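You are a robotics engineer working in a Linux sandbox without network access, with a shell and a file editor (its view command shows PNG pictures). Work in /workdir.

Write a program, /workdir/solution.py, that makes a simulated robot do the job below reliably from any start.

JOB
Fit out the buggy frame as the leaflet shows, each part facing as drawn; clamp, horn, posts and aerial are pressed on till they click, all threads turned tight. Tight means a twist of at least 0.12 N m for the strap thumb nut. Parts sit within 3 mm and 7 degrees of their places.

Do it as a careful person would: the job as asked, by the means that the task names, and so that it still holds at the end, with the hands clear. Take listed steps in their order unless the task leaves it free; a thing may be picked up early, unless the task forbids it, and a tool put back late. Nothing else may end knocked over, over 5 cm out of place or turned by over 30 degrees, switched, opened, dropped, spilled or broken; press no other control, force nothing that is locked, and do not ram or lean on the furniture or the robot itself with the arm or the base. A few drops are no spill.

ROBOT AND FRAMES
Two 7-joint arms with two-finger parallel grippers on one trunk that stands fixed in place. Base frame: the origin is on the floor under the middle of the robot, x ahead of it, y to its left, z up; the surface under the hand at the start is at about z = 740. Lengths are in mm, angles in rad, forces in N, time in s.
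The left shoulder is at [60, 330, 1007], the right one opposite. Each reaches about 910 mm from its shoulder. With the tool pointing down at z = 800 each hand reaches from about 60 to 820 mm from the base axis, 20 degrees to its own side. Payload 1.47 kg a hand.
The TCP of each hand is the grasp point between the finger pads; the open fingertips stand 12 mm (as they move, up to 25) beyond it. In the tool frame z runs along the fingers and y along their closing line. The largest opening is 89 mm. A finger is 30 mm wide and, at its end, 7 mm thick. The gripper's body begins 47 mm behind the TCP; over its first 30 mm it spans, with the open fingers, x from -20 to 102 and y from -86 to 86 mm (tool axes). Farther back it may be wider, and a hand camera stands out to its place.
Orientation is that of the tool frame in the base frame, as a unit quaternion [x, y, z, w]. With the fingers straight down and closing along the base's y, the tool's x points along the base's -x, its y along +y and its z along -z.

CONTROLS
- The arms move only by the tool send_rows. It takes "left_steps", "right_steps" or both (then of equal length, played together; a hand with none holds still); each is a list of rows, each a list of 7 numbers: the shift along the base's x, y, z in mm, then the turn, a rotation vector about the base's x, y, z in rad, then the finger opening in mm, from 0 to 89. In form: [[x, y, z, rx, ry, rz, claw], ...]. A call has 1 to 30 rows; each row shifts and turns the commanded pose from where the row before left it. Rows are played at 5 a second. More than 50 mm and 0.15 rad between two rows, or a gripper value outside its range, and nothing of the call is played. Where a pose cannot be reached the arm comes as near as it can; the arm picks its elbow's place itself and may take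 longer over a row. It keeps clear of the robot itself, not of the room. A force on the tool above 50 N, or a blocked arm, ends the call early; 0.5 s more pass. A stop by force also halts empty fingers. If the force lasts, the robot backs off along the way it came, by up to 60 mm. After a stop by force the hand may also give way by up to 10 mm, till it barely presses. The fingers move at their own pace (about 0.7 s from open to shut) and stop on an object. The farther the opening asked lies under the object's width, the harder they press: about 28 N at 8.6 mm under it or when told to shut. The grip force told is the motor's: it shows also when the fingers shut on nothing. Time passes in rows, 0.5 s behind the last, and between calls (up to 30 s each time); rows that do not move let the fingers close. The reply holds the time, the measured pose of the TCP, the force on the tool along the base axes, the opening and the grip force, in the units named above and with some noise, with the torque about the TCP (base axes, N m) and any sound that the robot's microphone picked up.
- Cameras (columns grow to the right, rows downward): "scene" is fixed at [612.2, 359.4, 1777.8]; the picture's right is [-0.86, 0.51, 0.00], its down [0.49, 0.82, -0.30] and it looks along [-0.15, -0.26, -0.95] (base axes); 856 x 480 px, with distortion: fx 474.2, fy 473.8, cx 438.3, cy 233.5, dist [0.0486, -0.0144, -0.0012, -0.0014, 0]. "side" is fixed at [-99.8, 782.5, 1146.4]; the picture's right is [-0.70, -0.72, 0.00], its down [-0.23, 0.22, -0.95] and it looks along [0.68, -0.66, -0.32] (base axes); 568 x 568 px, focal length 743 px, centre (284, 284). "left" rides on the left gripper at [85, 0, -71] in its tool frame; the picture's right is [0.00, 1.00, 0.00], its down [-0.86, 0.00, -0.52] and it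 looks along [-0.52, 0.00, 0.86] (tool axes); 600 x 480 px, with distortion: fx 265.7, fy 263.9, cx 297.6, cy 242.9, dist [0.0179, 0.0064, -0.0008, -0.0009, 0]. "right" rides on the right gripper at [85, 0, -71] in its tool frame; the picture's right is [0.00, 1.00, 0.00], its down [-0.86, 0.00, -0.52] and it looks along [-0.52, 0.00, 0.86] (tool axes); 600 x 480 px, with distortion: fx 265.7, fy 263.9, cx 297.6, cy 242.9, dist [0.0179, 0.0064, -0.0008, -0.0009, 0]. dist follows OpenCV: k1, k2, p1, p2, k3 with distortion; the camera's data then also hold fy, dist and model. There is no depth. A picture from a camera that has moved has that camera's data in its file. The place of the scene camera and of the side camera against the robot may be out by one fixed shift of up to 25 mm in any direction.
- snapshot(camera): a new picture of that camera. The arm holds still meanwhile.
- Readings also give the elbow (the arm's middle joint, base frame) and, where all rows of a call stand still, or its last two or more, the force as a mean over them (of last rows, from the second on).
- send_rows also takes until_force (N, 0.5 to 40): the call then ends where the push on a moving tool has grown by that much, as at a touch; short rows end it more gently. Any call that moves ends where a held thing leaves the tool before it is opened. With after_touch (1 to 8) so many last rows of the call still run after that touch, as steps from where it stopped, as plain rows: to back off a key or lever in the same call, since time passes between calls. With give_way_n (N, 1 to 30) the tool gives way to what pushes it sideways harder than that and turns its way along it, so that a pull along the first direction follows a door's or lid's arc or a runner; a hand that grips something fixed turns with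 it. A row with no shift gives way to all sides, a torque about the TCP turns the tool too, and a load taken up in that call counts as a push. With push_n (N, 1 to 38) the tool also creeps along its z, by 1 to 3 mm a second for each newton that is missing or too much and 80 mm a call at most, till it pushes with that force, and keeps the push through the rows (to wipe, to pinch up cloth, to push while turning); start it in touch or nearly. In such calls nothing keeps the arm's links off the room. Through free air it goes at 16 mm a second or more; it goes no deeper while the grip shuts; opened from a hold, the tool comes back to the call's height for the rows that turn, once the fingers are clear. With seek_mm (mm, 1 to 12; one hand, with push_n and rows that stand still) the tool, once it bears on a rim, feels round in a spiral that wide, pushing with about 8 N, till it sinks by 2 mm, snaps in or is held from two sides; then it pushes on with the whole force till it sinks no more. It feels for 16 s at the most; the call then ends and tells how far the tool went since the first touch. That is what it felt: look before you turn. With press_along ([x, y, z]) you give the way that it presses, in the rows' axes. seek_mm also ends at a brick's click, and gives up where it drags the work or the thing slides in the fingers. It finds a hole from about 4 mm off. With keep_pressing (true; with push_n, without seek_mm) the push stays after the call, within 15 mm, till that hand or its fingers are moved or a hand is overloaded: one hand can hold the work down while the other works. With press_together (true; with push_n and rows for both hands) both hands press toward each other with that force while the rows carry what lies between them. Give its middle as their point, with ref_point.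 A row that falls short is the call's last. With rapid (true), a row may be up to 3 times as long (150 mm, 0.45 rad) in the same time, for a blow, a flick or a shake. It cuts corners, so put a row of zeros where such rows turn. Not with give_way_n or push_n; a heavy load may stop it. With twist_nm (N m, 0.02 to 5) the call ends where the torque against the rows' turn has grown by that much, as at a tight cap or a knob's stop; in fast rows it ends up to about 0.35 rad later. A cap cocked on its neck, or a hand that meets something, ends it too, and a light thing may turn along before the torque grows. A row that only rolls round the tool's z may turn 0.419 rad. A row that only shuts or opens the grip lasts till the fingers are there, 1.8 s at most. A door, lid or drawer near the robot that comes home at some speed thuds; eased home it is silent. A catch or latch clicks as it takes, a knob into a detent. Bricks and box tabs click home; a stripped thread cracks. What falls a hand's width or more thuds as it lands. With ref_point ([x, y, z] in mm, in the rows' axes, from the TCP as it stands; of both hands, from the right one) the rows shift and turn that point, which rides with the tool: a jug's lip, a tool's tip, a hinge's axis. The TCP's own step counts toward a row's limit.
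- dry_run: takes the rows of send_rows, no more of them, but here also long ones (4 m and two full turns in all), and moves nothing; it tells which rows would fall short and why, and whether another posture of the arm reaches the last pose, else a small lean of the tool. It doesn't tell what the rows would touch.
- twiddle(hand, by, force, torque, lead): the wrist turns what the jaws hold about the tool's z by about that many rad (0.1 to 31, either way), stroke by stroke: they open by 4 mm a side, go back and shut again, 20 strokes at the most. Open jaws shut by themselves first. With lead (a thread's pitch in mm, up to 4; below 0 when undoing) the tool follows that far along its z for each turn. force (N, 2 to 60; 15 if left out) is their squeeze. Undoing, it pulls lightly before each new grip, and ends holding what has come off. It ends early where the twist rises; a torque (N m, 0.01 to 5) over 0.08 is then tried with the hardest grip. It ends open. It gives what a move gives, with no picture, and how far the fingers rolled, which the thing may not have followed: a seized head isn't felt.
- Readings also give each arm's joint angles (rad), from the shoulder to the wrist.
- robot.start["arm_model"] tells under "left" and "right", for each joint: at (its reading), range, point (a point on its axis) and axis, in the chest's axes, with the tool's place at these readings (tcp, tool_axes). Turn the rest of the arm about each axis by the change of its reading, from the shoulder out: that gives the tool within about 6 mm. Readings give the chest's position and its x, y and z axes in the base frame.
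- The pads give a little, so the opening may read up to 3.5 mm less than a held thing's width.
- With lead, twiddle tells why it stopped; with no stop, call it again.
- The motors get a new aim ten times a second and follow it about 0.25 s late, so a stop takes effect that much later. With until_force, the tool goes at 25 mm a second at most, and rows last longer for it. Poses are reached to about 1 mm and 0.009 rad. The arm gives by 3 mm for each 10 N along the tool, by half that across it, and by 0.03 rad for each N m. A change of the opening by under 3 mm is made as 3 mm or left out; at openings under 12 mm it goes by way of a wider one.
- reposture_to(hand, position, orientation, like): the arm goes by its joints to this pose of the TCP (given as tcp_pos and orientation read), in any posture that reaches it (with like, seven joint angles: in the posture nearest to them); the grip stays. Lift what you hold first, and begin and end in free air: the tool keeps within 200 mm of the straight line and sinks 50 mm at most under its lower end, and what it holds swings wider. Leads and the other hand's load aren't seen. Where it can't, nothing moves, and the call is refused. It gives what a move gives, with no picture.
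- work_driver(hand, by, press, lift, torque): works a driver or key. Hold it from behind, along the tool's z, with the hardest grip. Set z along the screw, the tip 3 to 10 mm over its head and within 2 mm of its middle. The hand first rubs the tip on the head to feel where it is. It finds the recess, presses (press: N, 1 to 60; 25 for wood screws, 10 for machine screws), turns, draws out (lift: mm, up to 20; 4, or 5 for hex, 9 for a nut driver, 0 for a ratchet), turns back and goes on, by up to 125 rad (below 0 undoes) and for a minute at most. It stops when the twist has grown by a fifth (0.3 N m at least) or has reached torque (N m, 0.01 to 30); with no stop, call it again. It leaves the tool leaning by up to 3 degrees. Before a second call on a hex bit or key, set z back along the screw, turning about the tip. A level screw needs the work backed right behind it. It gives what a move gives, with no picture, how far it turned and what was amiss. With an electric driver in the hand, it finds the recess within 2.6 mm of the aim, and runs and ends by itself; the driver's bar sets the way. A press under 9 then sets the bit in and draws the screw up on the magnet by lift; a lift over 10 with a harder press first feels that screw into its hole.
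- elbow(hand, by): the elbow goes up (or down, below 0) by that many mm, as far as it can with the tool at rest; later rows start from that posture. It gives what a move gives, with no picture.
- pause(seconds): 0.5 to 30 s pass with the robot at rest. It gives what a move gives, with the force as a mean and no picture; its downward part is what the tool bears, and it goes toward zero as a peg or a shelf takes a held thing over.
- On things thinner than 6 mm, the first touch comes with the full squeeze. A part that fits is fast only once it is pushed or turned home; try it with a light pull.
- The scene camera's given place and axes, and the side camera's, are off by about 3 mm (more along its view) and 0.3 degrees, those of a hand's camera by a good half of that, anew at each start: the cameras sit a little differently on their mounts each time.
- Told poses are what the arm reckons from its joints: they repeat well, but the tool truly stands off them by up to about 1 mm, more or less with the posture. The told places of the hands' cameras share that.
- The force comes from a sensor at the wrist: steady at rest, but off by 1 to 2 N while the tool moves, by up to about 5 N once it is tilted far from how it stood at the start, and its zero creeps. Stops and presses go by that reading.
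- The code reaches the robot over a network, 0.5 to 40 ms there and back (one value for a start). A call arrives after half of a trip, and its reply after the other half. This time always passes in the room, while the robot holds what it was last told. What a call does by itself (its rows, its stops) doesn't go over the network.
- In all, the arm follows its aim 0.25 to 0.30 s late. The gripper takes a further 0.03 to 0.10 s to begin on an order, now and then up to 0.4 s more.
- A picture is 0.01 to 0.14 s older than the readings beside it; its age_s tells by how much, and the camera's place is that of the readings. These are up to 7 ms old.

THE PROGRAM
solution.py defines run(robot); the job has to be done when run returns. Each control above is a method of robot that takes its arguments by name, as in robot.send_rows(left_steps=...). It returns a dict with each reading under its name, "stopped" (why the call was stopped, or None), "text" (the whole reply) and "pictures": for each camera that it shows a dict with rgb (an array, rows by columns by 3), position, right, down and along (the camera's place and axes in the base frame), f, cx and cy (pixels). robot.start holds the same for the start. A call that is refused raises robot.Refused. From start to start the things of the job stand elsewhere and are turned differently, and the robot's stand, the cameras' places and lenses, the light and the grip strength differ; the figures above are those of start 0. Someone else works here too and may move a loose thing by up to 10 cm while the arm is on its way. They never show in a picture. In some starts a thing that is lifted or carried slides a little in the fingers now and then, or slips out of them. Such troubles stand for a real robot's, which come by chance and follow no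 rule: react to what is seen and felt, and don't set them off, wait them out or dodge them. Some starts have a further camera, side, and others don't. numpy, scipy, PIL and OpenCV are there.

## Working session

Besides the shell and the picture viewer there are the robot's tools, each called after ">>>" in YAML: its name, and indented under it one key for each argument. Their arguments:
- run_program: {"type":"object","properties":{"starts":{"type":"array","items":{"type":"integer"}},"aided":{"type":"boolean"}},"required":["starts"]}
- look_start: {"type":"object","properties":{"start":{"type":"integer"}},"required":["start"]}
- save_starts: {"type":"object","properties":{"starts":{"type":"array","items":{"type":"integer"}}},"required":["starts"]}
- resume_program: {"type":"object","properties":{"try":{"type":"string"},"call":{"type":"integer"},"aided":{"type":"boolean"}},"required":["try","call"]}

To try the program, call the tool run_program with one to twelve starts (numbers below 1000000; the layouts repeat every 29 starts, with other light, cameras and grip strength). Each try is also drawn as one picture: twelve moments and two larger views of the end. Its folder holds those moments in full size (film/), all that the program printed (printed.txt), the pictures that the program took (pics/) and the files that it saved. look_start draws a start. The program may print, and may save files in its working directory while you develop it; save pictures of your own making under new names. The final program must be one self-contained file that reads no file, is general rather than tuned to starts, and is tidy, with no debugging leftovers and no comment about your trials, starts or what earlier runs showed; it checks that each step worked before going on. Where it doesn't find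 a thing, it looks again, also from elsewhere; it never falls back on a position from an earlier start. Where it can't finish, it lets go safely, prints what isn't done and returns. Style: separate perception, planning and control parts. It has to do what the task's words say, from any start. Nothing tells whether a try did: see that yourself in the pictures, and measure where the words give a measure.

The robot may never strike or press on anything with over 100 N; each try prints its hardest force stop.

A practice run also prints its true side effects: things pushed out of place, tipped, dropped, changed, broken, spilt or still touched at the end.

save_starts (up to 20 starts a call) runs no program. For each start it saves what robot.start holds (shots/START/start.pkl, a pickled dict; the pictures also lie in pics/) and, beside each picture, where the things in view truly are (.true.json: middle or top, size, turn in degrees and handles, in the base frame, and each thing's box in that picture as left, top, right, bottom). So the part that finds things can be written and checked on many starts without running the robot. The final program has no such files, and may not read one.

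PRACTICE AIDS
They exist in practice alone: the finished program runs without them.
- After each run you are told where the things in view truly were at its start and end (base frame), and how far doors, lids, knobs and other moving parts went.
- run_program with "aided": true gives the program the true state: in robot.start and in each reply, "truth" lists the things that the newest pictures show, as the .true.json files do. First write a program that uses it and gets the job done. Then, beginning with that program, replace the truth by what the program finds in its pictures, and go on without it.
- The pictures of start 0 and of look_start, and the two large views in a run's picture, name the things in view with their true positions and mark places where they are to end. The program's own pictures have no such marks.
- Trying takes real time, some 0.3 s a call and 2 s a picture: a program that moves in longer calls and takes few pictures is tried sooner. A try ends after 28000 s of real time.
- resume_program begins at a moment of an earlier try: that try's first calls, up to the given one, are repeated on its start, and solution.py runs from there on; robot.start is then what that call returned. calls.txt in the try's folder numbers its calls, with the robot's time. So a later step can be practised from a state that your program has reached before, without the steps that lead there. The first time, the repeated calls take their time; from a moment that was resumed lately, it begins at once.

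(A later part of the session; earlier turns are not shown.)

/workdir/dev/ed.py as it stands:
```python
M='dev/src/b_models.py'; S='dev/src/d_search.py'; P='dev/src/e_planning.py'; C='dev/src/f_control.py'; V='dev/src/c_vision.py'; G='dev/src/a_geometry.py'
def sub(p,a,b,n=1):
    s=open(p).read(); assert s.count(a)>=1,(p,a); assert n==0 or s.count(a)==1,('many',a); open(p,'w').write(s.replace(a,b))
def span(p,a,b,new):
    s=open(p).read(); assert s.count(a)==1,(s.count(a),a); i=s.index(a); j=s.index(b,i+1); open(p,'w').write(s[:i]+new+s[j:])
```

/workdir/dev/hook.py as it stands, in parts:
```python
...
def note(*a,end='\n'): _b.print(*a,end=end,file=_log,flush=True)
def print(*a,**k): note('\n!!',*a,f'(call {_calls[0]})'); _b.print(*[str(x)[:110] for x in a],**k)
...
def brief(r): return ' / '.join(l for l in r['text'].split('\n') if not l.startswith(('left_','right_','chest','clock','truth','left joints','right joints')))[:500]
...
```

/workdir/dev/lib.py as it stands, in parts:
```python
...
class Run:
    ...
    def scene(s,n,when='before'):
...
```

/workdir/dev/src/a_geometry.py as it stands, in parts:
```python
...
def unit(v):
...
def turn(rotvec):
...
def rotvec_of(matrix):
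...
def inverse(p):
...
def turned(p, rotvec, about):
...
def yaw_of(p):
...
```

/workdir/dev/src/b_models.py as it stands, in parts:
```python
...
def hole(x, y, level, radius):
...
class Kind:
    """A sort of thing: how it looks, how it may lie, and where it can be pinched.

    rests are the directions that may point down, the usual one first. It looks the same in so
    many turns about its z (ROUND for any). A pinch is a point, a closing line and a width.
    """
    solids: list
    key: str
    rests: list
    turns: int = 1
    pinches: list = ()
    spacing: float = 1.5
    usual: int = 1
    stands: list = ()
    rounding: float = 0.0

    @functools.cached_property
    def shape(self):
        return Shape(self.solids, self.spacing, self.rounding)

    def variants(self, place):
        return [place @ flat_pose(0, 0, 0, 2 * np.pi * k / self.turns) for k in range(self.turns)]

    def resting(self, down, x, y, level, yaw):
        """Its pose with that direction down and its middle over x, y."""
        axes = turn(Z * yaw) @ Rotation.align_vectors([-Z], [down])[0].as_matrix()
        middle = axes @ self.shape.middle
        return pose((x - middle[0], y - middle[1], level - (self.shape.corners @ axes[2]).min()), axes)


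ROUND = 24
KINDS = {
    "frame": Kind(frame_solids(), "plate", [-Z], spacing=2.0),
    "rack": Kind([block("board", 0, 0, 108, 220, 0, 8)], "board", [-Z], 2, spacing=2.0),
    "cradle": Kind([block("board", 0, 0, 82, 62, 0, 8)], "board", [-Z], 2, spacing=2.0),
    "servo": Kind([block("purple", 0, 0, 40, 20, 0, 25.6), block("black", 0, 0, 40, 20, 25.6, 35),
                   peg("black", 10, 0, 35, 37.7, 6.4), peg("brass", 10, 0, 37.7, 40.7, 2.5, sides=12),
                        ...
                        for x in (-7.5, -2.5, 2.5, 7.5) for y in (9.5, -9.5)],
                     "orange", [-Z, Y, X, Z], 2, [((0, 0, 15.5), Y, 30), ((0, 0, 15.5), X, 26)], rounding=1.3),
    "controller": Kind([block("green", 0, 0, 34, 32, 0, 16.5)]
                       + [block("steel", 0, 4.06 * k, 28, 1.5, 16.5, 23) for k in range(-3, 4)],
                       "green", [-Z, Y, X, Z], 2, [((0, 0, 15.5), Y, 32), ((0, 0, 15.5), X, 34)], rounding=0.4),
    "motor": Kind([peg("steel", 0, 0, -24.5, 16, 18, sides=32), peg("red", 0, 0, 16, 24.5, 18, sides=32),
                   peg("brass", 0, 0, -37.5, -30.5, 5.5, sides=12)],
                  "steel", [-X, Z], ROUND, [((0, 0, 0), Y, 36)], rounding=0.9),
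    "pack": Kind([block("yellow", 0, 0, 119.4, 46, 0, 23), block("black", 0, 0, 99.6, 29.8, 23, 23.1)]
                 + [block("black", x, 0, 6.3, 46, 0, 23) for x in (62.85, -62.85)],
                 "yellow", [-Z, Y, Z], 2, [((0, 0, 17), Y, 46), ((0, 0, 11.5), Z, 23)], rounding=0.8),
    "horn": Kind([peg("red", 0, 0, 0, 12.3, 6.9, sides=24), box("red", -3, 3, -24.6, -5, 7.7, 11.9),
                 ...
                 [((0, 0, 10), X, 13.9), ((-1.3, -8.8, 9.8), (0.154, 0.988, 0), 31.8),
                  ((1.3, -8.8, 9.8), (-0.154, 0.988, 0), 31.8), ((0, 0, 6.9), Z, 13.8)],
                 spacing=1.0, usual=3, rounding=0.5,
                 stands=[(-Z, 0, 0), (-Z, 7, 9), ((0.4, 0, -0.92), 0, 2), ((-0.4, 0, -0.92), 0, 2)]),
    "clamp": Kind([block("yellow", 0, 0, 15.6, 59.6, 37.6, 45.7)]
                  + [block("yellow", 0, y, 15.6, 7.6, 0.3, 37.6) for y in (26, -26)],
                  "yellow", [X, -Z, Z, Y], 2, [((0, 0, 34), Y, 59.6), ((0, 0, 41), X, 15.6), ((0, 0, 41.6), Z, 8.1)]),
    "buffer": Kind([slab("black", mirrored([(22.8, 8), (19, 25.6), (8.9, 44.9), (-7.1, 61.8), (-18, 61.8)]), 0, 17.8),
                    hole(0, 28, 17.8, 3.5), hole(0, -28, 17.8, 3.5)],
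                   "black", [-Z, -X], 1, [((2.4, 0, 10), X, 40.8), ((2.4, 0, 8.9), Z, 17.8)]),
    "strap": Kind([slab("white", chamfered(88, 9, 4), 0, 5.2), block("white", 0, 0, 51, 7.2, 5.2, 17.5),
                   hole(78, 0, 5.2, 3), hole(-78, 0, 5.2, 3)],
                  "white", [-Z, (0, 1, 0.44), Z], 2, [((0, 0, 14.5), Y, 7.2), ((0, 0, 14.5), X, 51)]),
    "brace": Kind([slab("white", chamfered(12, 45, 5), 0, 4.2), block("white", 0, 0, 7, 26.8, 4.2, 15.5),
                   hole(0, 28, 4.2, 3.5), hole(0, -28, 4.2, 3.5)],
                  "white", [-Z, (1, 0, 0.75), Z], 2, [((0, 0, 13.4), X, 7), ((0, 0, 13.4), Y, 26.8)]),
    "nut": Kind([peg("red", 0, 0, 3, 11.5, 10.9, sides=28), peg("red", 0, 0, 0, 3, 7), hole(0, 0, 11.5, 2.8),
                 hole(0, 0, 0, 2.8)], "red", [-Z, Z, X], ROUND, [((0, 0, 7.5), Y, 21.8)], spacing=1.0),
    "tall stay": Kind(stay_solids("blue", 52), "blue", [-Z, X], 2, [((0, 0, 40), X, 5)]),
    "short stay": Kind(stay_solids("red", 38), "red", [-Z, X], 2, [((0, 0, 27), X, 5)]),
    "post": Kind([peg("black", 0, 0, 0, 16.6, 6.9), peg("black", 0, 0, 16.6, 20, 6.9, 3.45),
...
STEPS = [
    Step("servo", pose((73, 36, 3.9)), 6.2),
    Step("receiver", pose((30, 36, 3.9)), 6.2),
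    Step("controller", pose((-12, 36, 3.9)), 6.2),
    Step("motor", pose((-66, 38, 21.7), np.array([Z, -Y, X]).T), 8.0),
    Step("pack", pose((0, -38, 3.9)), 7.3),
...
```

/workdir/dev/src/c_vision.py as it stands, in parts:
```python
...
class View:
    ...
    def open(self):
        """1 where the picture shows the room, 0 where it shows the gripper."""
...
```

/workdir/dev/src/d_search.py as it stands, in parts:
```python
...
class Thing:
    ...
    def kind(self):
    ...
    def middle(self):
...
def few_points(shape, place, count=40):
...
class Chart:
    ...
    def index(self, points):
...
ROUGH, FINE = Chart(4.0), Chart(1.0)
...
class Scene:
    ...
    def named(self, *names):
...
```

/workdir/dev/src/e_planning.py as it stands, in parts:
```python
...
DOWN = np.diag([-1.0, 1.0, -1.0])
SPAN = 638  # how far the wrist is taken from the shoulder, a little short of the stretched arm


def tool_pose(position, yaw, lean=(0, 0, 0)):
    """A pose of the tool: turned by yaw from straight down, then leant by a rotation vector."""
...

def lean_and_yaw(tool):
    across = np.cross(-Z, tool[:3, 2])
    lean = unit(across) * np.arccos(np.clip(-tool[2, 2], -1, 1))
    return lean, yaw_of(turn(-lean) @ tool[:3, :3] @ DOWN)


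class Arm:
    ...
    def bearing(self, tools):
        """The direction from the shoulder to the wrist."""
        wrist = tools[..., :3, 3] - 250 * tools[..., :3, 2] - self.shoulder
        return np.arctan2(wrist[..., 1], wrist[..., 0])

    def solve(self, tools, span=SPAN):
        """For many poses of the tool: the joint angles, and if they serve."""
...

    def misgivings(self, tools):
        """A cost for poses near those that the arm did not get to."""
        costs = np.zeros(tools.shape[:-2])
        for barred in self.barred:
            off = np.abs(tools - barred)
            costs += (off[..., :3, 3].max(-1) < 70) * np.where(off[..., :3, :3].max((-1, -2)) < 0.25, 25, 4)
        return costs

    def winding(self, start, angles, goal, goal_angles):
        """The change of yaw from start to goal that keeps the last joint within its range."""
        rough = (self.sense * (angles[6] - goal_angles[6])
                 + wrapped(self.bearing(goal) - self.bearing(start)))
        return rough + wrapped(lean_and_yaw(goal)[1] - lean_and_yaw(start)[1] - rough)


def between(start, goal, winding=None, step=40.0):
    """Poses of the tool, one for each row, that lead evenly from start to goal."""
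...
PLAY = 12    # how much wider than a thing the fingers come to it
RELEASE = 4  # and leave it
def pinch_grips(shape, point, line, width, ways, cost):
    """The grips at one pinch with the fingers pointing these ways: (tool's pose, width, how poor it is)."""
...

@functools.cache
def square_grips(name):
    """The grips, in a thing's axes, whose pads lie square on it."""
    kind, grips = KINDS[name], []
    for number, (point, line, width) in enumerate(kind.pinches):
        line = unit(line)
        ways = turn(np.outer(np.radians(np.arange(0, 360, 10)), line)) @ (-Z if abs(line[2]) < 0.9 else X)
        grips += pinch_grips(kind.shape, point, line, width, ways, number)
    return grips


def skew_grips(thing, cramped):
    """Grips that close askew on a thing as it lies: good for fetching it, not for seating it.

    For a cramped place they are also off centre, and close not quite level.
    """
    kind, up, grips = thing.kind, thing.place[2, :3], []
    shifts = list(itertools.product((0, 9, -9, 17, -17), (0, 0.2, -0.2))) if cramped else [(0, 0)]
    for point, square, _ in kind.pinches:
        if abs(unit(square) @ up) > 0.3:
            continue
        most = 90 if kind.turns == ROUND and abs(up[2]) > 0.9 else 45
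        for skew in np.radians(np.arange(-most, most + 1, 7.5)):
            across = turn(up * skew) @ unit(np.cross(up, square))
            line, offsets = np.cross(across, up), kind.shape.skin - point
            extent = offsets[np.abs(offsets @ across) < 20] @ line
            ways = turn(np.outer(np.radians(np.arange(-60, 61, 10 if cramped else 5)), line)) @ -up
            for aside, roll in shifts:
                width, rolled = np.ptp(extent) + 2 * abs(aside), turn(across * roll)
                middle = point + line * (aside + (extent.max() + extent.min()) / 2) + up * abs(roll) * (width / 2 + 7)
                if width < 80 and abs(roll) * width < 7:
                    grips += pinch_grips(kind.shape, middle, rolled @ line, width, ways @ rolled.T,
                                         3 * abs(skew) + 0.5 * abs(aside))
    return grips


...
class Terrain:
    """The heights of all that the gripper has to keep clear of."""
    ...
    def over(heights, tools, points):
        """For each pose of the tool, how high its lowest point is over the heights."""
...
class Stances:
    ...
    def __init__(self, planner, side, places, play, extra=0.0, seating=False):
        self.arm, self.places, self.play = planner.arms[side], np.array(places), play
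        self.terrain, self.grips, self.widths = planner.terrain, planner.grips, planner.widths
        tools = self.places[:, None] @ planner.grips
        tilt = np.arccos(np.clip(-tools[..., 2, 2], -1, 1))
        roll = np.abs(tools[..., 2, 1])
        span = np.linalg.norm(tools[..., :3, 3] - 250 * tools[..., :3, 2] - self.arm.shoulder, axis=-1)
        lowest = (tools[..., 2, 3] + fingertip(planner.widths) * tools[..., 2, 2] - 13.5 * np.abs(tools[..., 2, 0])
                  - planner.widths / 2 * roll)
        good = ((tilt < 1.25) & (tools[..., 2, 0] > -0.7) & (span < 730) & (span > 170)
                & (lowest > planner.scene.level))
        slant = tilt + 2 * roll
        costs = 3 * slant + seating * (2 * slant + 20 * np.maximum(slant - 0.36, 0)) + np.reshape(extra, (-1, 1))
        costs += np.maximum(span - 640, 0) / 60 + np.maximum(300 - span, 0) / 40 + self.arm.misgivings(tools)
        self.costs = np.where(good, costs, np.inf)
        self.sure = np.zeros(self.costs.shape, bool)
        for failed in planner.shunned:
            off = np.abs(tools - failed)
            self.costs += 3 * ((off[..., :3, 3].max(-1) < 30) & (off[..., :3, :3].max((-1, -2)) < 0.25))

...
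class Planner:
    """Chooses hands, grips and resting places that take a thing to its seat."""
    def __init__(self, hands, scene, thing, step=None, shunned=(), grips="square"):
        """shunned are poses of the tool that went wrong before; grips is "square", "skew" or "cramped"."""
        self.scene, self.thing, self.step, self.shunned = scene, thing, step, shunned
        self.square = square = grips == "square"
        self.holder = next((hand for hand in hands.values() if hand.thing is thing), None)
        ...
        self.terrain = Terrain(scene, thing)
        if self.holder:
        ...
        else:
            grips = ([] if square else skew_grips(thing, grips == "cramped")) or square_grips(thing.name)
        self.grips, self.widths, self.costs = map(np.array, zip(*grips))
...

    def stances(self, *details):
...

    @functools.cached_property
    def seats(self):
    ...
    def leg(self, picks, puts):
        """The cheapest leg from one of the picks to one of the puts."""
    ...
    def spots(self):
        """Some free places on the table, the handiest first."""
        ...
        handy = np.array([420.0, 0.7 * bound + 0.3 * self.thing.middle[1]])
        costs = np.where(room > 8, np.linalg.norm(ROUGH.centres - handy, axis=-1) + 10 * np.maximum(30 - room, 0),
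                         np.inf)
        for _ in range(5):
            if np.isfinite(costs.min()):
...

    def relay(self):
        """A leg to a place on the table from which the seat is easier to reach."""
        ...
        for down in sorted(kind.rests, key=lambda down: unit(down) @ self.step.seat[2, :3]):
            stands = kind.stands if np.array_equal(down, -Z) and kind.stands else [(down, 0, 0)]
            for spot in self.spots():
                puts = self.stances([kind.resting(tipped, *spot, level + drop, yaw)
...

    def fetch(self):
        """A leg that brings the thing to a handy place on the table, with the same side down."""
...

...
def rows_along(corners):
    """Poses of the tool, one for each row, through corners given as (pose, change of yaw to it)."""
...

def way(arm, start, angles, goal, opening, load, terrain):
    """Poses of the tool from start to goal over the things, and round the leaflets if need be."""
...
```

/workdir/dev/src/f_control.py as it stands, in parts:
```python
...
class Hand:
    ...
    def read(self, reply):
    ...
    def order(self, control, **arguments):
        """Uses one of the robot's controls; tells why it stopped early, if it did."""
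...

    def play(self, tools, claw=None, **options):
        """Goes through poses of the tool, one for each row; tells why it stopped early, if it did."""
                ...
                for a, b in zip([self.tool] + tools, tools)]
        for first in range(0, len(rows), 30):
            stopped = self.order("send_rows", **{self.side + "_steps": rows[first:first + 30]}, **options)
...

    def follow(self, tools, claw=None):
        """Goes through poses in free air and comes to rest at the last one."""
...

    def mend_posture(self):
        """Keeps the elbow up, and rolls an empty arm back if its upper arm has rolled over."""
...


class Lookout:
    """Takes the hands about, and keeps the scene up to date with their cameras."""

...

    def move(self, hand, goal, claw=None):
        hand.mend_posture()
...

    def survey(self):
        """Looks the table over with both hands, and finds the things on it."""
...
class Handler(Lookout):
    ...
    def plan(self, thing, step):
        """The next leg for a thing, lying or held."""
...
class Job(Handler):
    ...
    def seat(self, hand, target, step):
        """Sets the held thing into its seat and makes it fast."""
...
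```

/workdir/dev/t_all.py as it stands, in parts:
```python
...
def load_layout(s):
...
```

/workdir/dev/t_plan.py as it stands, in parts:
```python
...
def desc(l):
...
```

```bash
cd /workdir; export OMP_NUM_THREADS=1 OPENBLAS_NUM_THREADS=1; grep -n "class Thing" -A62 dev/src/d_search.py; head -30 dev/src/a_geometry.py
```

```text
2:class Thing:
3-    name: str
4-    place: np.ndarray = None
5-    score: float = 0.0
6-    seated: bool = False
7-
8-    @property
9-    def kind(self):
10-        return KINDS[self.name]
11-
12-    @property
13-    def body(self):
14-        return self.kind.shape, self.place
15-
16-    @property
17-    def middle(self):
18-        return carry(self.place, self.kind.shape.middle)
19-
20-    @property
21-    def down(self):
22-        """Of the directions that may point down as it rests, the one that comes nearest to that."""
23-        return unit(min(self.kind.rests, key=lambda down: unit(down) @ self.place[2, :3]))
24-
25-    def nearest(self, seat):
26-        """Of the like poses at a seat, the one that it is turned most like."""
27-        return min(self.kind.variants(seat), key=lambda place: angle_between(place, self.place))
28-
29-    def misfit(self, seat):
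30-        """How far it is off a seat: in mm at its middle, and as the angles of its lean and its turn."""
31-        nearest = self.nearest(seat)
32-        lean = np.arccos(np.clip(seat[:3, 2] @ self.place[:3, 2], -1, 1))
33-        twist = abs(yaw_of(inverse(nearest) @ self.place)) * (self.kind.turns != ROUND)
34-        return np.linalg.norm(self.middle - carry(nearest, self.kind.shape.middle)), lean, twist
35-
36-    def lookalikes(self):
37-        """The thing in other poses that are easily mistaken for its own."""
38-        axes, shape = self.place[:3, :3], self.kind.shape
39-        places = [turned(self.place, angle * axes @ self.down, self.middle) for angle in (np.pi, np.pi / 2)]
40-        if axes[2, 2] < -0.9:
41-            places.append(turned(self.place, np.pi * axes[:, 0], self.middle))
42-        if shape.radius > 45:
43-            places += [shifted(self.place, by * axes[:, np.ptp(shape.corners, axis=0).argmax()]) for by in (11, -11)]
44-        return [Thing(self.name, place) for place in places]
45-
46-
47-def likeness(shape, places, view, span=0.0):
48-    """Of poses with one middle, slid level by up to span, the one most like the view in colour.
49-
50-    Gives that likeness, from 0 to 1, and the pose.
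51-    """
52-    middle = carry(places[0], shape.middle)
53-    sight, distance = unit(middle - view.eye), np.linalg.norm(middle - view.eye)
54-    first = unit(np.cross(view.place[:3, 1], sight))
55-    pitch = max(shape.grain, 0.7 * distance / view.focal[0])
56-    inner = int(shape.radius / np.sqrt(max(1 - (shape.radius / distance) ** 2, 0.4)) / pitch) + 4
57-    slide = int(span / pitch)
58-    ticks = np.arange(-inner - slide, inner + slide + 1) * pitch
59-    grid = middle + ticks[None, :, None] * first + ticks[:, None, None] * np.cross(sight, first)
60-    core = grid[slide:len(grid) - slide, slide:len(grid) - slide]
61-    rays = unit(core - view.eye).reshape(-1, 3)
62-    seen = view.read(view.open, grid)
63-    matches = {colour: seen * view.read(view.match(COLOUR_NAMES[colour]), grid) + (1 - seen) * 0.4
64-               for colour in set(shape.colours)}
"""Fits out the buggy frame as its leaflet shows.

The file has five parts: geometry, the models of the things, perception (finding things in
the hand cameras' pictures), planning (grips, postures and ways) and control (the job itself).
Lengths are in mm, angles in rad; a pose is a 4 x 4 matrix.
"""
import contextlib
import copy
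import functools
import itertools
from dataclasses import dataclass, field

import cv2
import numpy as np
from scipy.spatial.transform import Rotation

# ======================================================================================
# Geometry
# ======================================================================================

X, Y, Z = np.eye(3)


def unit(v):
    v = np.asarray(v, float)
    return v / np.maximum(np.linalg.norm(v, axis=-1, keepdims=True), 1e-12)


def turn(rotvec):
    return Rotation.from_rotvec(rotvec).as_matrix()
```

```bash
cd /workdir; export OMP_NUM_THREADS=1 OPENBLAS_NUM_THREADS=1; python3 - <<'E'
exec(open('dev/ed.py').read())
sub(G,"import functools\n","import functools\nimport heapq\n")
sub(P,"""SPAN = 638  # how far the wrist is taken from the shoulder, a little short of the stretched arm
""","""SPAN = 638  # how far the wrist is taken from the shoulder, a little short of the stretched arm
PARK = np.array([290.0, 630.0, 1030.0])  # where the left hand waits; the right one mirrors it
""")
sub(P,"""def lean_and_yaw(tool):""",'''def wrist_of(tools):
    return tools[..., :3, 3] - 250 * tools[..., :3, 2]


def lean_and_yaw(tool):''')
sub(P,"        wrist = tools[..., :3, 3] - 250 * tools[..., :3, 2] - self.shoulder\n","        wrist = wrist_of(tools) - self.shoulder\n")
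sub(P,"span = np.linalg.norm(tools[..., :3, 3] - 250 * tools[..., :3, 2] - self.arm.shoulder, axis=-1)","span = np.linalg.norm(wrist_of(tools) - self.arm.shoulder, axis=-1)")
span(P,"    def misgivings(self, tools):","    def winding(",'''    def misgivings(self, tools):
        """A cost for poses near the trunk, near the other arm as it waits, or like one that was not reached."""
        wrists, other = wrist_of(tools)[..., :2], self.shoulder[:2] * (1, -1)
        line = PARK[:2] * np.sign(other) - other
        along = np.clip((wrists - other) @ line / (line @ line), 0, 1)
        room = np.linalg.norm(wrists - other - along[..., None] * line, axis=-1)
        costs = np.where((room < 180) | (wrists[..., 0] < 90), np.inf, np.maximum(260 - room, 0) / 12)
        for barred in self.barred:
            off = np.abs(tools - barred)
            costs += np.where(off[..., :3, 3].max(-1) < 70,
                              np.where(off[..., :3, :3].max((-1, -2)) < 0.25, np.inf, 4), 0)
        return costs

''')
s=open(P).read(); i=s.index("def way(arm")
open(P,'w').write(s[:i]+'''def scrape(tools, opening, load, terrain):
    """By how much the gripper and its load come too near the things, going through these poses."""
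    halves = np.array(tools[-1:] + [half for a, b in zip(tools, tools[1:]) for half in between(a, b, step=14)])
    gaps = terrain.gaps(halves, opening)
    if load is not None:
        gaps = np.minimum(gaps, terrain.over(terrain.wide, halves, load))
    aside = np.minimum(*(np.linalg.norm(halves[:, :2, 3] - end[:2, 3], axis=1)
                         + 100 * np.abs(halves[:, :3, :3] - end[:3, :3]).max((1, 2)) for end in (tools[0], tools[-1])))
    return np.where(aside > 2, np.minimum(18, 4 + aside / 2) - gaps, 0).max(initial=0)


def ways(arm, start, angles, goal, opening, load, terrain):
    """Lists of poses that lead from start to goal over the things and round the leaflets, the best first."""
    winding = arm.winding(start, angles, goal, arm.solve(goal[None])[0][0])
    (lean, yaw), (last_lean, _) = lean_and_yaw(start), lean_and_yaw(goal)
    queue, allowed = [], np.inf
    for rise, pull, slant in itertools.product((0, 25, 50, 80, 120, 170, 230), (0, 70, 150, 250), (0, 1)):
        cruise = min(start[2, 3], goal[2, 3]) + rise
        ends = [np.r_[tool[:2, 3], max(tool[2, 3], cruise)] for tool in (start, goal)]
        inner = [end + unit((arm.shoulder - end) * (1, 0.3, 0)) * min(pull, max(end[0] - 380, 0)) for end in ends]
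        corners = [(start, 0)] + [(tool_pose(place, yaw, lean), 0) for place in (ends[0], inner[0])[slant:]]
        corners += [(tool_pose(place, yaw + winding, last_lean), by)
                    for place, by in ((inner[1], winding), (ends[1], 0))[:2 - slant]] + [(goal, 0)]
        if pull or not slant:
            tools = rows_along(corners) or [goal]
            heapq.heappush(queue, (len(tools) + slant, len(queue), None, tools))
    while queue:
        cost, number, closeness, tools = heapq.heappop(queue)
        if closeness is None:
            closeness = scrape([start] + tools, opening, load, terrain)
            cost += 5 * closeness + 50 * (~arm.solve(np.array(tools), SPAN + 8)[1]).sum()
            heapq.heappush(queue, (cost, number, closeness, tools))
        elif closeness < allowed:
            allowed = min(allowed, closeness + 3)
            yield tools
''')
sub(P,"""            stands = kind.stands if np.array_equal(down, -Z) and kind.stands else [(down, 0, 0)]
""","""            stands = [(down, 0, 0)] + [stand for stand in kind.stands if unit(stand[0]) @ unit(down) > 0.9]
""")
sub(P,"""        costs = np.where(room > 8, np.linalg.norm(ROUGH.centres - handy, axis=-1) + 10 * np.maximum(30 - room, 0),
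                         np.inf)
""","""        costs = np.linalg.norm(ROUGH.centres - handy, axis=-1) + 10 * np.maximum(30 - room, 0)
        shoulder = np.abs(next(iter(self.arms.values())).shoulder[:2])
        costs += 3 * np.maximum(360 - np.linalg.norm(np.abs(ROUGH.centres) - shoulder, axis=-1), 0)
        costs[room <= 8] = np.inf
""")
sub(M,"stands=[(-Z, 0, 0), (-Z, 7, 9), ((0.4","stands=[(-Z, 7, 9), ((0.4")
sub(M,"""hole(0, 0, 0, 2.8)], "red", [-Z, Z, X], ROUND, [((0, 0, 7.5), Y, 21.8)], spacing=1.0),""","""hole(0, 0, 0, 2.8)], "red", [-Z, Z, X], ROUND, [((0, 0, 7.5), Y, 21.8), ((0, 0, 3.5), Y, 21.8)],
                spacing=1.0, stands=[((0.4, 0, -0.92), 0, 2), ((1, 0, 0.18), 0, 2), ((1, 0, 0.18), 4, 4)]),""")
sub(M,"""many turns about its z (ROUND for any). A pinch is a point, a closing line and a width.
""","""many turns about its z (ROUND for any). A pinch is a point, a closing line and a width.
    A stand is a way to let it go so that it settles on a rest: the direction that points down, the
    height over the table, and a cost. It is first looked for on as many rests as usual tells.
""")
# control
span(C,"    def play(self, tools, claw=None, **options):","        for first in range(0, len(rows), 30):",'''    def rows(self, tools):
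        return [[*(b[:3, 3] - a[:3, 3]), *rotvec_of(b[:3, :3] @ a[:3, :3].T), self.claw]
                for a, b in zip([self.tool] + tools, tools)]

    def can_follow(self, tools):
        """Whether the robot reckons that the arm gets through these poses."""
        rows = self.rows(tools[::-1][::len(tools) // 30 + 1][::-1])
        try:
            return "fall short" not in self.robot.dry_run(**{self.side + "_steps": rows})["text"]
        except self.robot.Refused:
            return False

    def play(self, tools, claw=None, **options):
        """Goes through poses of the tool, one for each row; tells why it stopped early, if it did."""
        self.claw = self.claw if claw is None else float(np.clip(claw, 0, 89))
        self.parked = False
        rows = self.rows(tools)
''')
span(C,"    def mend_posture(self):","class Lookout:",'''    def raise_elbow(self):
        if 0.5 < abs(self.angles[2]) < np.pi - 0.5:
            self.order("elbow", hand=self.side, by=150)


''')
span(C,"    def move(self, hand, goal, claw=None):","    def survey(self):",'''    def route(self, hand, goal, claw=None):
        """The best way to a pose, and whether the arm can follow it."""
        if self.scene is None:
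            winding = hand.arm.winding(hand.tool, hand.angles, goal, hand.arm.solve(goal[None])[0][0])
            return between(hand.tool, goal, winding) or [goal], True
        load = few_points(hand.thing.kind.shape, hand.hold, 150) if hand.thing else None
        opening = hand.opening if claw is None else max(claw, hand.opening)
        choices = ways(hand.arm, hand.tool, hand.angles, goal, opening, load, Terrain(self.scene, hand.thing))
        best = next(choices)
        good = next(filter(hand.can_follow, itertools.chain([best], itertools.islice(choices, 14))), None)
        note(*["route", good is not None] * (good is not best), end=" " * (good is not best))  # DEV
        return good or best, good is not None

    def unwind(self, hand):
        """Takes a hand high up before its shoulder, and the arm into its usual posture."""
        x, y, _ = hand.tool[:3, 3]
        high = tool_pose((np.clip(x, 380, 480), hand.out * max(hand.out * y, 80), 1020), lean_and_yaw(hand.tool)[1])
        hand.play(self.route(hand, high)[0])
        if hand.tool[2, 3] > 900:
            with contextlib.suppress(Mishap):
                hand.order("reposture_to", hand=hand.side, position=list(high[:3, 3]),
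                           orientation=list(Rotation.from_matrix(high[:3, :3]).as_quat()),
                           like=list(hand.arm.solve(high[None])[0][0]))
        note("unwound", hand.angles.round(2), brief(hand.reply))  # DEV

    def move(self, hand, goal, claw=None):
        hand.raise_elbow()
        tools, good = self.route(hand, goal, claw)
        if not good or (abs(hand.angles[2]) > 1.4 and not hand.thing):
            self.unwind(hand)
            tools, _ = self.route(hand, goal, claw)
        try:
            hand.follow(tools, claw)
        except Mishap:
            if not hand.bereft:
                hand.arm.barred.append(goal)
            raise

    def park(self, hand):
        if not hand.parked:
            yaw = hand.out * np.clip(hand.out * lean_and_yaw(hand.tool)[1], 0.7, 3.0)
            self.move(hand, tool_pose(PARK * (1, hand.out, 1), yaw))
            hand.parked = True

''')
E
cat > dev/t_rests.py <<'E'
"""t_rests.py layout x y [names]: every part on every rest at one place; the legs to its seat"""
from t_plan import *
def nxt(hands,sc,th,step):
    for g in ('square','skew','cramped'):
        if l:=Planner(hands,sc,th,step,grips=g).plan(): return l
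lay=int(sys.argv[1]); rng=np.random.default_rng(int(sys.argv[2])); sc,hands=load_layout(lay)
for i,step in enumerate(STEPS):
    th=min([t for t in sc.named(step.name) if not t.seated],key=lambda t:np.linalg.norm(t.middle-sc.seat(step)[:3,3]))
    if (len(sys.argv)<4 or step.name in sys.argv[3:]) and i not in (11,15):
        out=[]; spots=list(Planner(hands,sc,th,step).spots())
        for down in th.kind.rests:
            th.place=th.kind.resting(down,*spots[rng.integers(len(spots))],sc.level,rng.uniform(0,6.3)); txt=''; t0=time.time()
            for k in range(5):
                l=nxt(hands,sc,th,step)
                if not l: txt+='NONE'; break
                txt+=desc(l)
                if l.last: break
                th.place=l.target; d=th.down
                th.place=th.kind.resting(d,*th.middle[:2],740,0); th.place=turned(th.place,Z*yaw_of(l.target@inverse(th.place)),th.middle)
            else: txt+='LOOP'
            if k or not l or l.cost>8: out.append(f'{np.round(down,1)}'.replace(' ','')+txt+f' {time.time()-t0:.0f}s')
        print(step.name,' | '.join(out),flush=True)
    th.place=sc.seat(step); th.seated=True
E
(timeout 560 python3 dev/t_rests.py 0 1 > /tmp/r0.txt 2>&1 &  timeout 560 python3 dev/t_rests.py 27 2 > /tmp/r1.txt 2>&1; wait); cat /tmp/r0.txt; echo; cat /tmp/r1.txt
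```

```text
servo [0.1.0.]r40:30/60(8)l20:0/0(-0) 1s | [-0.-1.-0.]r40:20/70(17)l20:0/0(-0) 0s | [1.0.0.]l20:20/70(7)l20:0/0(-0) 1s | [-1.-0.-0.]r20:50/40(5)r20:0/0(0) 1s
receiver [0.1.0.]l26:50/40(9)l30:0/0(1) 1s | [1.0.0.]r30:30/60(8)l30:0/0(1) 1s | [0.0.1.]NONE 6s
controller [0.1.0.]r34:30/60(9)l32:0/0(1) 1s | [1.0.0.]l32:30/60(7)l32:0/0(1) 1s | [0.0.1.]l34:60/30(38)l34:50/40(8)l32:0/0(1) 1s
motor [0.0.1.]l36:70/20(8) 0s
pack [-0.-0.-1.]l46:30/30(11) 0s | [0.1.0.]NONE 2s | [0.0.1.]r46:0/0(inf)r46:0/0(inf)r46:0/0(inf)r46:0/0(inf)r46:0/0(inf)LOOP 6s
horn [1.-0.20.]r32:0/67(11)l14:0/0(2) 1s | [-1.-0.20.]l32:0/67(11)l14:0/0(1) 1s | [0.-0.21.]r14:1/1(inf)r14:1/1(inf)r14:1/1(inf)r14:1/1(inf)r14:1/1(inf)LOOP 18s
clamp [1.0.0.]l60:20/70(8)l60:0/0(0) 0s | [0.0.1.]r60:0/0(inf)l60:0/0(inf)l60:0/0(inf)l60:0/0(inf)l60:0/0(inf)LOOP 13s | [0.1.0.]l16:50/40(6)l60:0/0(-0) 1s
buffer [-1.-0.-0.]l18:0/0(inf)l18:0/0(inf)l18:0/0(inf)l18:0/0(inf)l18:0/0(inf)LOOP 14s
strap [0.1.0.4]l75:0/0(13)*l75:0/0(13)*l75:0/0(13)*l75:0/0(13)*l75:0/0(13)*LOOP 2s | [0.0.1.]NONE 2s
brace [1.0.0.8]NONE 1s | [0.0.1.]NONE 2s
nut [0.0.1.]l22:60/20(inf)r22:0/67(9)l22:0/0(1) 10s | [1.0.0.]r22:0/67(9)l22:0/0(1) 1s
tall stay [1.0.0.]NONE 0s
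short stay [1.0.0.]NONE 0s
post [1.0.0.1]r7:55/40(13)r7:0/0(-0) 1s
aerial [1.0.0.]r3:63/30(17) 0s

servo [0.1.0.]l40:50/40(7)r20:0/0(0) 0s | [-0.-1.-0.]r40:40/50(12)r20:0/0(-0) 0s | [1.0.0.]r20:50/40(8)r20:0/0(0) 0s | [-1.-0.-0.]l20:20/70(13)r20:0/0(0) 0s
receiver [0.1.0.]r26:50/40(9)r30:0/0(1) 1s | [1.0.0.]l30:20/70(13)r30:0/0(1) 1s | [0.0.1.]NONE 6s
controller [0.1.0.]l34:30/60(9)r32:0/0(1) 1s | [1.0.0.]l32:30/60(7)l32:0/0(2) 1s | [0.0.1.]r34:60/30(48)l34:50/40(8)r32:0/0(1) 1s
motor [0.0.1.]l36:70/20(8) 0s
pack [0.1.0.]r23:0/0(inf)r23:0/0(inf)r23:0/0(inf)r23:0/0(inf)r23:0/0(inf)LOOP 12s | [0.0.1.]r46:0/0(inf)r46:0/0(inf)r46:0/0(inf)r46:0/0(inf)r46:0/0(inf)LOOP 10s
horn [1.-0.20.]r32:0/67(11)r14:0/0(2) 0s | [-1.-0.20.]r32:0/67(11)l14:0/0(2) 0s | [0.-0.21.]r14:1/1(inf)l14:1/1(inf)l14:1/1(inf)l14:1/1(inf)l14:1/1(inf)LOOP 19s
clamp [1.0.0.]r60:30/60(7)l60:0/0(0) 1s | [0.0.1.]r60:0/0(inf)r60:0/0(inf)r60:0/0(inf)r60:0/0(inf)r60:0/0(inf)LOOP 14s | [0.1.0.]l16:50/40(6)r60:0/0(-0) 1s
buffer [-1.-0.-0.]l18:0/0(inf)l18:0/0(inf)l18:0/0(inf)l18:0/0(inf)l18:0/0(inf)LOOP 11s
strap [0.1.0.4]r75:0/0(13)*l75:0/0(13)*l75:0/0(13)*l75:0/0(13)*l75:0/0(13)*LOOP 3s | [0.0.1.]NONE 2s
brace [1.0.0.8]NONE 1s | [0.0.1.]NONE 2s
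nut [0.0.1.]l22:60/20(inf)r22:0/67(9)r22:0/0(1) 10s | [1.0.0.]r22:15/67(12)r22:0/0(1) 1s
tall stay [1.0.0.]NONE 0s
short stay [1.0.0.]NONE 0s
post [1.0.0.1]r7:5/5(20)r7:55/40(12)r7:0/0(-0) 1s
aerial [1.0.0.]l3:63/30(17) 1s
```

```bash
cd /workdir; grep -a -H "left the tool\|slipped out" runs/0{2,3}*/log.txt | grep -a "slipped" | cut -c6-100; echo; grep -a -H "moved in the fingers" runs/0{29,30,33}*/log.txt | cut -c6-80 | awk '{print $1,$2,$3}' | tr '\n' ';'; grep -n "class Shape" -A42 dev/src/a_geometry.py; grep -n "def fingertip" -A5 dev/src/*.py
```

```text
030_start127/log.txt:!! clamp: the clamp slipped out of the fingers (call 215)
030_start127/log.txt:!! clamp: the clamp slipped out of the fingers (call 452)
030_start132/log.txt:!! motor: the motor slipped out of the fingers (call 101)
033_start137/log.txt:!! nut: the nut slipped out of the fingers (call 396)
033_start143/log.txt:!! withdrawing: the horn slipped out of the fingers (call 192)

030_start126/log.txt:!! horn: the;030_start126/log.txt:!! clamp: the;030_start126/log.txt:!! clamp: the;030_start127/log.txt:!! horn: the;030_start127/log.txt:!! buffer: the;030_start127/log.txt:!! buffer: the;030_start128/log.txt:!! controller: the;030_start128/log.txt:!! horn: the;030_start129/log.txt:!! clamp: the;030_start131/log.txt:!! servo: the;030_start131/log.txt:!! pack: the;030_start132/log.txt:!! horn: the;030_start132/log.txt:!! clamp: the;030_start132/log.txt:!! post: the;030_start134/log.txt:!! clamp: the;033_start140/log.txt:!! horn: the;033_start140/log.txt:!! buffer: the;033_start140/log.txt:!! tall stay:;033_start141/log.txt:!! aerial: the;033_start144/log.txt:!! tall stay:;033_start160/log.txt:!! buffer: the;117:class Shape:
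118-    """A rigid set of convex solids, with points spread along its edges and over its faces."""
119-
120-    def __init__(self, solids, spacing=2.0, rounding=0.0):
121-        self.solids, self.rounding = solids, rounding  # the radius that the edges of its thicker solids have
122-        self.corners = np.vstack([np.vstack([s.bottom, s.top]) for s in solids])
123-        self.middle = (self.corners.min(0) + self.corners.max(0)) / 2
124-        self.radius = np.linalg.norm(self.corners - self.middle, axis=1).max()
125-        self.planes = [self._planes(s) for s in solids]
126-        rings = [np.vstack([s.bottom, s.top]) for s in solids]
127-        self.lows = np.array([r.min(0) for r in rings])
128-        self.highs = np.array([r.max(0) for r in rings])
129-        self.colours = np.array([COLOUR_NAMES.index(s.colour) for s in solids])
130-        self._spread_edges(spacing)
131-        self._spread_skin(1.5 * spacing)
132-        self.grain = np.clip(np.sqrt(len(self.skin)) * spacing / 35, 0.7, 6)
133-
134-    @staticmethod
135-    def _planes(solid):
136-        """Outward normals and offsets: the sides first, then the bottom and the top."""
137-        bottom, top = solid.bottom, solid.top
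138-        sides = np.cross(np.roll(bottom, -1, 0) - bottom, top - bottom)
139-        cap = np.cross(bottom - bottom[0], np.roll(bottom, -1, 0) - bottom[0]).sum(0)
140-        normals = unit(np.vstack([sides, cap, cap]))
141-        anchors = np.vstack([bottom, bottom[0], top[0]])
142-        inside = (bottom.mean(0) + top.mean(0)) / 2
143-        normals *= np.sign(((anchors - inside) * normals).sum(1))[:, None]
144-        return normals, (anchors * normals).sum(1)
145-
146-    def _spread_edges(self, spacing):
147-        rows = [np.zeros((0, 13))]
148-        for index, (solid, (normals, _)) in enumerate(zip(self.solids, self.planes)):
149-            count = len(solid.bottom) if solid.sharp else 0
150-            for i in range(count):
151-                j = (i + 1) % count
152-                for a, b, other in ((solid.bottom[i], solid.bottom[j], count),
153-                                    (solid.top[i], solid.top[j], count + 1),
154-                                    (solid.bottom[i], solid.top[i], (i - 1) % count)):
155-                    length = np.linalg.norm(b - a)
156-                    if length > 0.5:
157-                        n = max(1, int(length / spacing))
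158-                        points = a + np.outer((np.arange(n) + 0.5) / n, b - a)
159-                        rest = np.r_[(b - a) / length, normals[i], normals[other], index]
dev/src/b_models.py:236:def fingertip(opening):
dev/src/b_models.py-237-    """How far the fingertips stand beyond the TCP."""
dev/src/b_models.py-238-    return np.sqrt(55 ** 2 - (opening / 2 - 8.95) ** 2) - 29.6
dev/src/b_models.py-239-
dev/src/b_models.py-240-
dev/src/b_models.py-241-def gripper_bodies(tool, opening):
```

```bash
cd /workdir; export OMP_NUM_THREADS=1 OPENBLAS_NUM_THREADS=1; python3 - <<'E'
import json,glob
T={}
for f in glob.glob('shots/0/pics/000_*.true.json'):
    for t in json.load(open(f))['things']: T[t['name']]=t['size']
print(T)
exec(open('dev/ed.py').read())
span(M,"    rests are the directions that may","    @functools.cached_property",'''    rests are the directions that may point down; the first ones, as many as usual tells, are to be
    expected. It looks the same in so many turns about its z (ROUND for any). A pinch is a point,
    a closing line and a width; the spare ones serve where it has fallen over.
    """
    solids: list
    key: str
    rests: list
    turns: int = 1
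    pinches: list = ()
    spares: list = ()
    spacing: float = 1.5
    usual: int = 1
    rounding: float = 0.0

''')
sub(M,'''    def resting(self, down''','''    def tipped(self, down, towards):
        """Directions from a rest's towards another one that, pointing down, let it fall back on that rest."""
        axis = np.cross(unit(down), towards)
        ways = turn(np.outer(np.arange(6) * 0.2, unit(axis))) @ unit(down)
        heights = ((self.shape.corners - self.shape.skin.mean(0)) @ ways.T).max(0)
        rising = np.cumprod(np.diff(heights) > 0) * (np.linalg.norm(axis) > 0.1)
        return [ways[k] for k in (2, 4) if rising[k]]

    def resting(self, down''')
sub(M,"""2, [((0, 0, 15.5), Y, 30), ((0, 0, 15.5), X, 26)], rounding=1.3),""","""2, [((0, 0, 15.5), Y, 30), ((0, 0, 15.5), X, 26)],
                     [((0, 0, 4), Y, 30), ((0, 0, 4), X, 26)], rounding=1.3),""")
sub(M,"""2, [((0, 0, 15.5), Y, 32), ((0, 0, 15.5), X, 34)], rounding=0.4),""","""2, [((0, 0, 15.5), Y, 32), ((0, 0, 15.5), X, 34)],
                       [((0, 0, 5), Y, 32), ((0, 0, 5), X, 34)], rounding=0.4),""")
sub(M,"""[-Z, Y, Z], 2, [((0, 0, 17), Y, 46), ((0, 0, 11.5), Z, 23)], rounding=0.8),""","""[-Z, Y, Z, X], 2, [((0, 0, 17), Y, 46)],
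                 [((0, 0, 11.5), Z, 23), ((-30, 0, 17), Y, 46), ((-30, 0, 6), Y, 46), ((-30, 0, 11.5), Z, 23)],
                 rounding=0.8),""")
span(M,"""                  ((1.3, -8.8, 9.8), (-0.154""",'''    "clamp": Kind(''',"""                  ((1.3, -8.8, 9.8), (-0.154, 0.988, 0), 31.8), ((0, 0, 6.9), Z, 13.8)],
                 [((0, 0, 3), X, 13.9)], spacing=1.0, usual=3, rounding=0.5),
""")
sub(M,"""2, [((0, 0, 34), Y, 59.6), ((0, 0, 41), X, 15.6), ((0, 0, 41.6), Z, 8.1)]),""","""2,
                  [((0, 0, 34), Y, 59.6), ((0, 0, 41), X, 15.6), ((0, 0, 41.6), Z, 8.1)],
                  [((0, 0, 18), Y, 59.6), ((-4, 0, 22), Y, 59.6)]),""")
sub(M,"""[((2.4, 0, 10), X, 40.8), ((2.4, 0, 8.9), Z, 17.8)]),""","""[((2.4, 0, 10), X, 40.8)], [((16, 0, 8.9), Z, 17.8)]),""")
sub(M,"""[((0, 0, 14.5), Y, 7.2), ((0, 0, 14.5), X, 51)]),""","""[((0, 0, 14.5), Y, 7.2), ((0, 0, 14.5), X, 51)],
                  [((44, -7, 2.6), Z, 5.2), ((0, 0, 2.6), Y, 18)]),""")
sub(M,"""[((0, 0, 13.4), X, 7), ((0, 0, 13.4), Y, 26.8)]),""","""[((0, 0, 13.4), X, 7), ((0, 0, 13.4), Y, 26.8)],
                  [((-9, 0, 2.1), Z, 4.2), ((0, 0, 2.1), X, 24)]),""")
sub(M,"""[((0, 0, 7.5), Y, 21.8), ((0, 0, 3.5), Y, 21.8)],
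                spacing=1.0, stands=[((0.4, 0, -0.92), 0, 2), ((1, 0, 0.18), 0, 2), ((1, 0, 0.18), 4, 4)]),""","""[((0, 0, 7.5), Y, 21.8)],
                [((0, 0, 3.5), Y, 21.8)], spacing=1.0),""")
sub(M,"""[((0, 0, 40), X, 5)]),""","""[((0, 0, 40), X, 5)], [((-2.5, 0, 45), Y, 84)]),""")
sub(M,"""[((0, 0, 27), X, 5)]),""","""[((0, 0, 27), X, 5)], [((-2.5, 0, 31), Y, 84)]),""")
sub(M,"""ROUND, [((0, 0, 0), Y, 36)], rounding""","""ROUND, [((0, 0, 0), Y, 36)], rounding""")
span(P,"@functools.cache\ndef square_grips","def skew_grips",'''@functools.cache
def square_grips(name, fallen=False):
    """The grips, in a thing's axes, whose pads lie square on it."""
    kind, grips = KINDS[name], []
    for cost, (point, line, width) in list(enumerate(kind.pinches)) + [(8, pinch) for pinch in kind.spares if fallen]:
        line = unit(line)
        ways = turn(np.outer(np.radians(np.arange(0, 360, 10)), line)) @ (-Z if abs(line[2]) < 0.9 else X)
        grips += pinch_grips(kind.shape, point, line, width, ways, cost)
    return grips


''')
sub(P,"or square_grips(thing.name)","or square_grips(thing.name, thing.fallen)")
sub(S,'''    def nearest(self, seat):''','''    @property
    def fallen(self):
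        """Whether it lies otherwise than is to be expected."""
        return all(unit(down) @ self.down < 0.99 for down in self.kind.rests[:self.kind.usual])

    def nearest(self, seat):''')
sub(P,"good = ((tilt < 1.25) &","good = ((tilt < (1.6 if planner.thing.fallen else 1.25)) &")
sub(P,"""        costs += np.maximum(span - 640, 0) / 60""","""        costs += 15 * np.maximum(tilt - 1.25, 0)
        costs += np.maximum(span - 640, 0) / 60""")
span(P,"    def relay(self):","    def fetch(self):",'''    def stands(self):
        """Ways to leave the thing on the table, those first that bring it nearest to how it is seated.

        Each is the rest it settles on, and (direction that points down, height, cost) to let go at.
        """
        kind = self.thing.kind
        for down in sorted(kind.rests, key=lambda down: unit(down) @ self.step.seat[2, :3]):
            yield down, [(down, 0, 0)]
            yield down, [(tipped, drop, 2 * number + 1.3 * drop) for drop in (0, 3, 7)
                         for number, tipped in enumerate([down] + kind.tipped(down, self.thing.down))]

    def relay(self):
        """A leg to a place on the table from which the seat is easier to reach."""
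        kind, level, fallback = self.thing.kind, self.scene.level, None
        yaws = np.arange(12) * np.pi / 6
        for (down, stands), spot in itertools.product(self.stands(), self.spots()):
            if fallback and unit(down) @ self.step.seat[2, :3] > -0.9 and kind.turns != ROUND:
                break
            puts = self.stances([kind.resting(tipped, *spot, level + drop, yaw)
                                 for yaw in yaws for tipped, drop, _ in stands],
                                RELEASE, [cost for _ in yaws for _, _, cost in stands])
            while leg := self.leg(self.picks, puts):
                leg.last, fallback = False, fallback or leg
                if self.holder:
                    return leg
                number = np.abs(puts[leg.side].places - leg.target).sum((1, 2)).argmin() // len(stands)
                rested = kind.resting(down, *spot, level, yaws[number])
                if onward := self.leg(self.stances(kind.variants(rested), PLAY), self.seats):
                    leg.cost += onward.cost
                    return leg
                for put in puts.values():
                    put.costs[number * len(stands):(number + 1) * len(stands)] = np.inf
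        if fallback:
            fallback.cost = np.inf
        return fallback

''')
E
(timeout 560 python3 dev/t_rests.py 0 1 > /tmp/r0.txt 2>&1 &  timeout 560 python3 dev/t_rests.py 27 2 > /tmp/r1.txt 2>&1; wait); cat /tmp/r0.txt; echo; cat /tmp/r1.txt
```

```text
{'buggy motor': [63.0, 36.0, 36.0], 'speed controller': [34.0, 32.0, 23.0], 'receiver': [26.0, 30.0, 18.0], 'steering servo': [40.0, 20.0, 44.0], 'drive pack': [132.0, 46.0, 23.0], 'pack strap': [176.0, 18.0, 18.0], 'front buffer': [41.0, 124.0, 18.0], 'buffer brace': [24.0, 90.0, 16.0], 'short red damper stay': [5.0, 84.0, 38.0], 'tall blue damper stay': [5.0, 84.0, 52.0], 'motor clamp': [16.0, 60.0, 46.0], 'strap thumb nut': [22.0, 21.0, 12.0], 'body post': [14.0, 14.0, 60.0], 'servo horn': [14.0, 32.0, 17.0]}
servo [0.1.0.]r40:30/60(8)l20:0/0(-0) 1s | [-0.-1.-0.]r40:20/70(17)l20:0/0(-0) 0s | [1.0.0.]l20:20/70(7)l20:0/0(-0) 1s | [-1.-0.-0.]r20:50/40(5)r20:0/0(0) 1s
receiver [0.1.0.]l26:50/40(9)l30:0/0(1) 1s | [1.0.0.]r30:30/60(8)l30:0/0(1) 1s | [0.0.1.]l26:20/70(inf)l26:50/40(9)l30:0/0(1) 3s
controller [0.1.0.]r34:30/60(9)l32:0/0(1) 1s | [1.0.0.]l32:30/60(7)l32:0/0(1) 1s | [0.0.1.]l34:60/30(38)l34:50/40(8)l32:0/0(1) 2s
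motor [0.0.1.]l36:70/20(8) 0s
pack [-0.-0.-1.]l46:30/30(11) 0s | [0.1.0.]NONE 6s | [0.0.1.]r46:20/70(14)l46:70/20(7) 6s | [1.0.0.]r46:60/30(12) 0s
horn [1.-0.20.]r32:0/67(11)l14:0/0(2) 1s | [-1.-0.20.]l32:0/67(11)l14:0/0(2) 1s | [0.-0.21.]l14:61/41(14)l14:24/0(3) 2s
clamp [1.0.0.]l60:0/0(34)l60:20/70(8)l60:0/0(0) 2s | [0.0.1.]l60:50/40(26)l60:60/30(12) 1s | [0.1.0.]l16:50/40(6)l60:0/0(-0) 1s
buffer [-1.-0.-0.]l18:0/44(20)l18:0/44(20)l18:0/44(20)l18:0/44(20)l18:0/44(20)LOOP 6s
strap [0.1.0.4]l5:24/44(25)l7:0/0(2) 1s | [0.0.1.]l18:0/43(inf)l5:24/44(25)l7:0/0(2) 5s
brace [1.0.0.8]NONE 2s | [0.0.1.]r24:0/30(inf)NONE 3s
nut [0.0.1.]l22:60/30(inf)l22:10/34(9)l22:10/34(9)l22:10/34(9)l22:10/34(9)LOOP 23s | [1.0.0.]r22:10/34(9)l22:10/34(9)l22:10/34(9)l22:10/34(9)l22:10/34(9)LOOP 11s
tall stay [1.0.0.]r84:50/40(20)l5:0/0(-0) 1s
short stay [1.0.0.]r84:50/40(20)r5:0/0(0) 1s
post [1.0.0.1]l7:55/40(17)r7:0/0(-0) 1s
aerial [1.0.0.]l3:7/7(24)l3:53/40(17)l3:20/20(4) 2s

servo [0.1.0.]l40:50/40(7)r20:0/0(0) 1s | [-0.-1.-0.]r40:40/50(12)r20:0/0(-0) 0s | [1.0.0.]r20:50/40(8)r20:0/0(0) 0s | [-1.-0.-0.]l20:20/70(13)r20:0/0(0) 1s
receiver [0.1.0.]r26:50/40(9)r30:0/0(1) 2s | [1.0.0.]l30:20/70(13)r30:0/0(1) 1s | [0.0.1.]r26:30/60(inf)r26:40/50(9)r30:0/0(1) 3s
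controller [0.1.0.]l34:30/60(9)r32:0/0(1) 1s | [1.0.0.]l32:30/60(7)l32:0/0(2) 1s | [0.0.1.]l34:30/60(43)l34:20/70(8)r32:0/0(1) 3s
motor [0.0.1.]l36:70/20(8) 0s
pack [0.1.0.]r23:0/44(19)l23:0/44(19)l23:0/44(19)l23:0/44(19)l23:0/44(19)LOOP 23s | [0.0.1.]r46:20/70(26)r46:30/60(6)l46:0/0(2) 12s
horn [1.-0.20.]r32:0/67(11)l14:0/0(2) 1s | [-1.-0.20.]r32:0/67(11)r14:0/0(1) 1s | [0.-0.21.]l14:61/41(14)r14:24/0(3) 2s
clamp [1.0.0.]l60:60/30(13) 0s | [0.0.1.]r60:30/60(30)l60:50/40(8)l60:0/0(0) 2s | [0.1.0.]r16:50/40(6)r60:0/0(-0) 1s
buffer [-1.-0.-0.]r18:0/44(21)r18:0/44(20)r18:0/44(20)r18:0/44(20)r18:0/44(20)LOOP 4s
strap [0.1.0.4]r5:26/45(26)l7:0/0(1) 1s | [0.0.1.]l18:0/43(inf)l5:24/44(25)r7:0/0(1) 6s
brace [1.0.0.8]NONE 2s | [0.0.1.]r24:0/30(inf)NONE 3s
nut [0.0.1.]r22:60/30(inf)r22:0/67(9)r22:0/0(1) 17s | [1.0.0.]r22:0/67(8)r22:0/0(1) 2s
tall stay [1.0.0.]l84:50/40(20)r5:0/0(0) 1s
short stay [1.0.0.]l84:0/0(39)l84:50/40(20)r5:0/0(-0) 2s
post [1.0.0.1]r7:15/15(21)r7:55/40(12)r7:0/0(-0) 1s
aerial [1.0.0.]r3:7/7(21)r3:63/30(17) 1s
```

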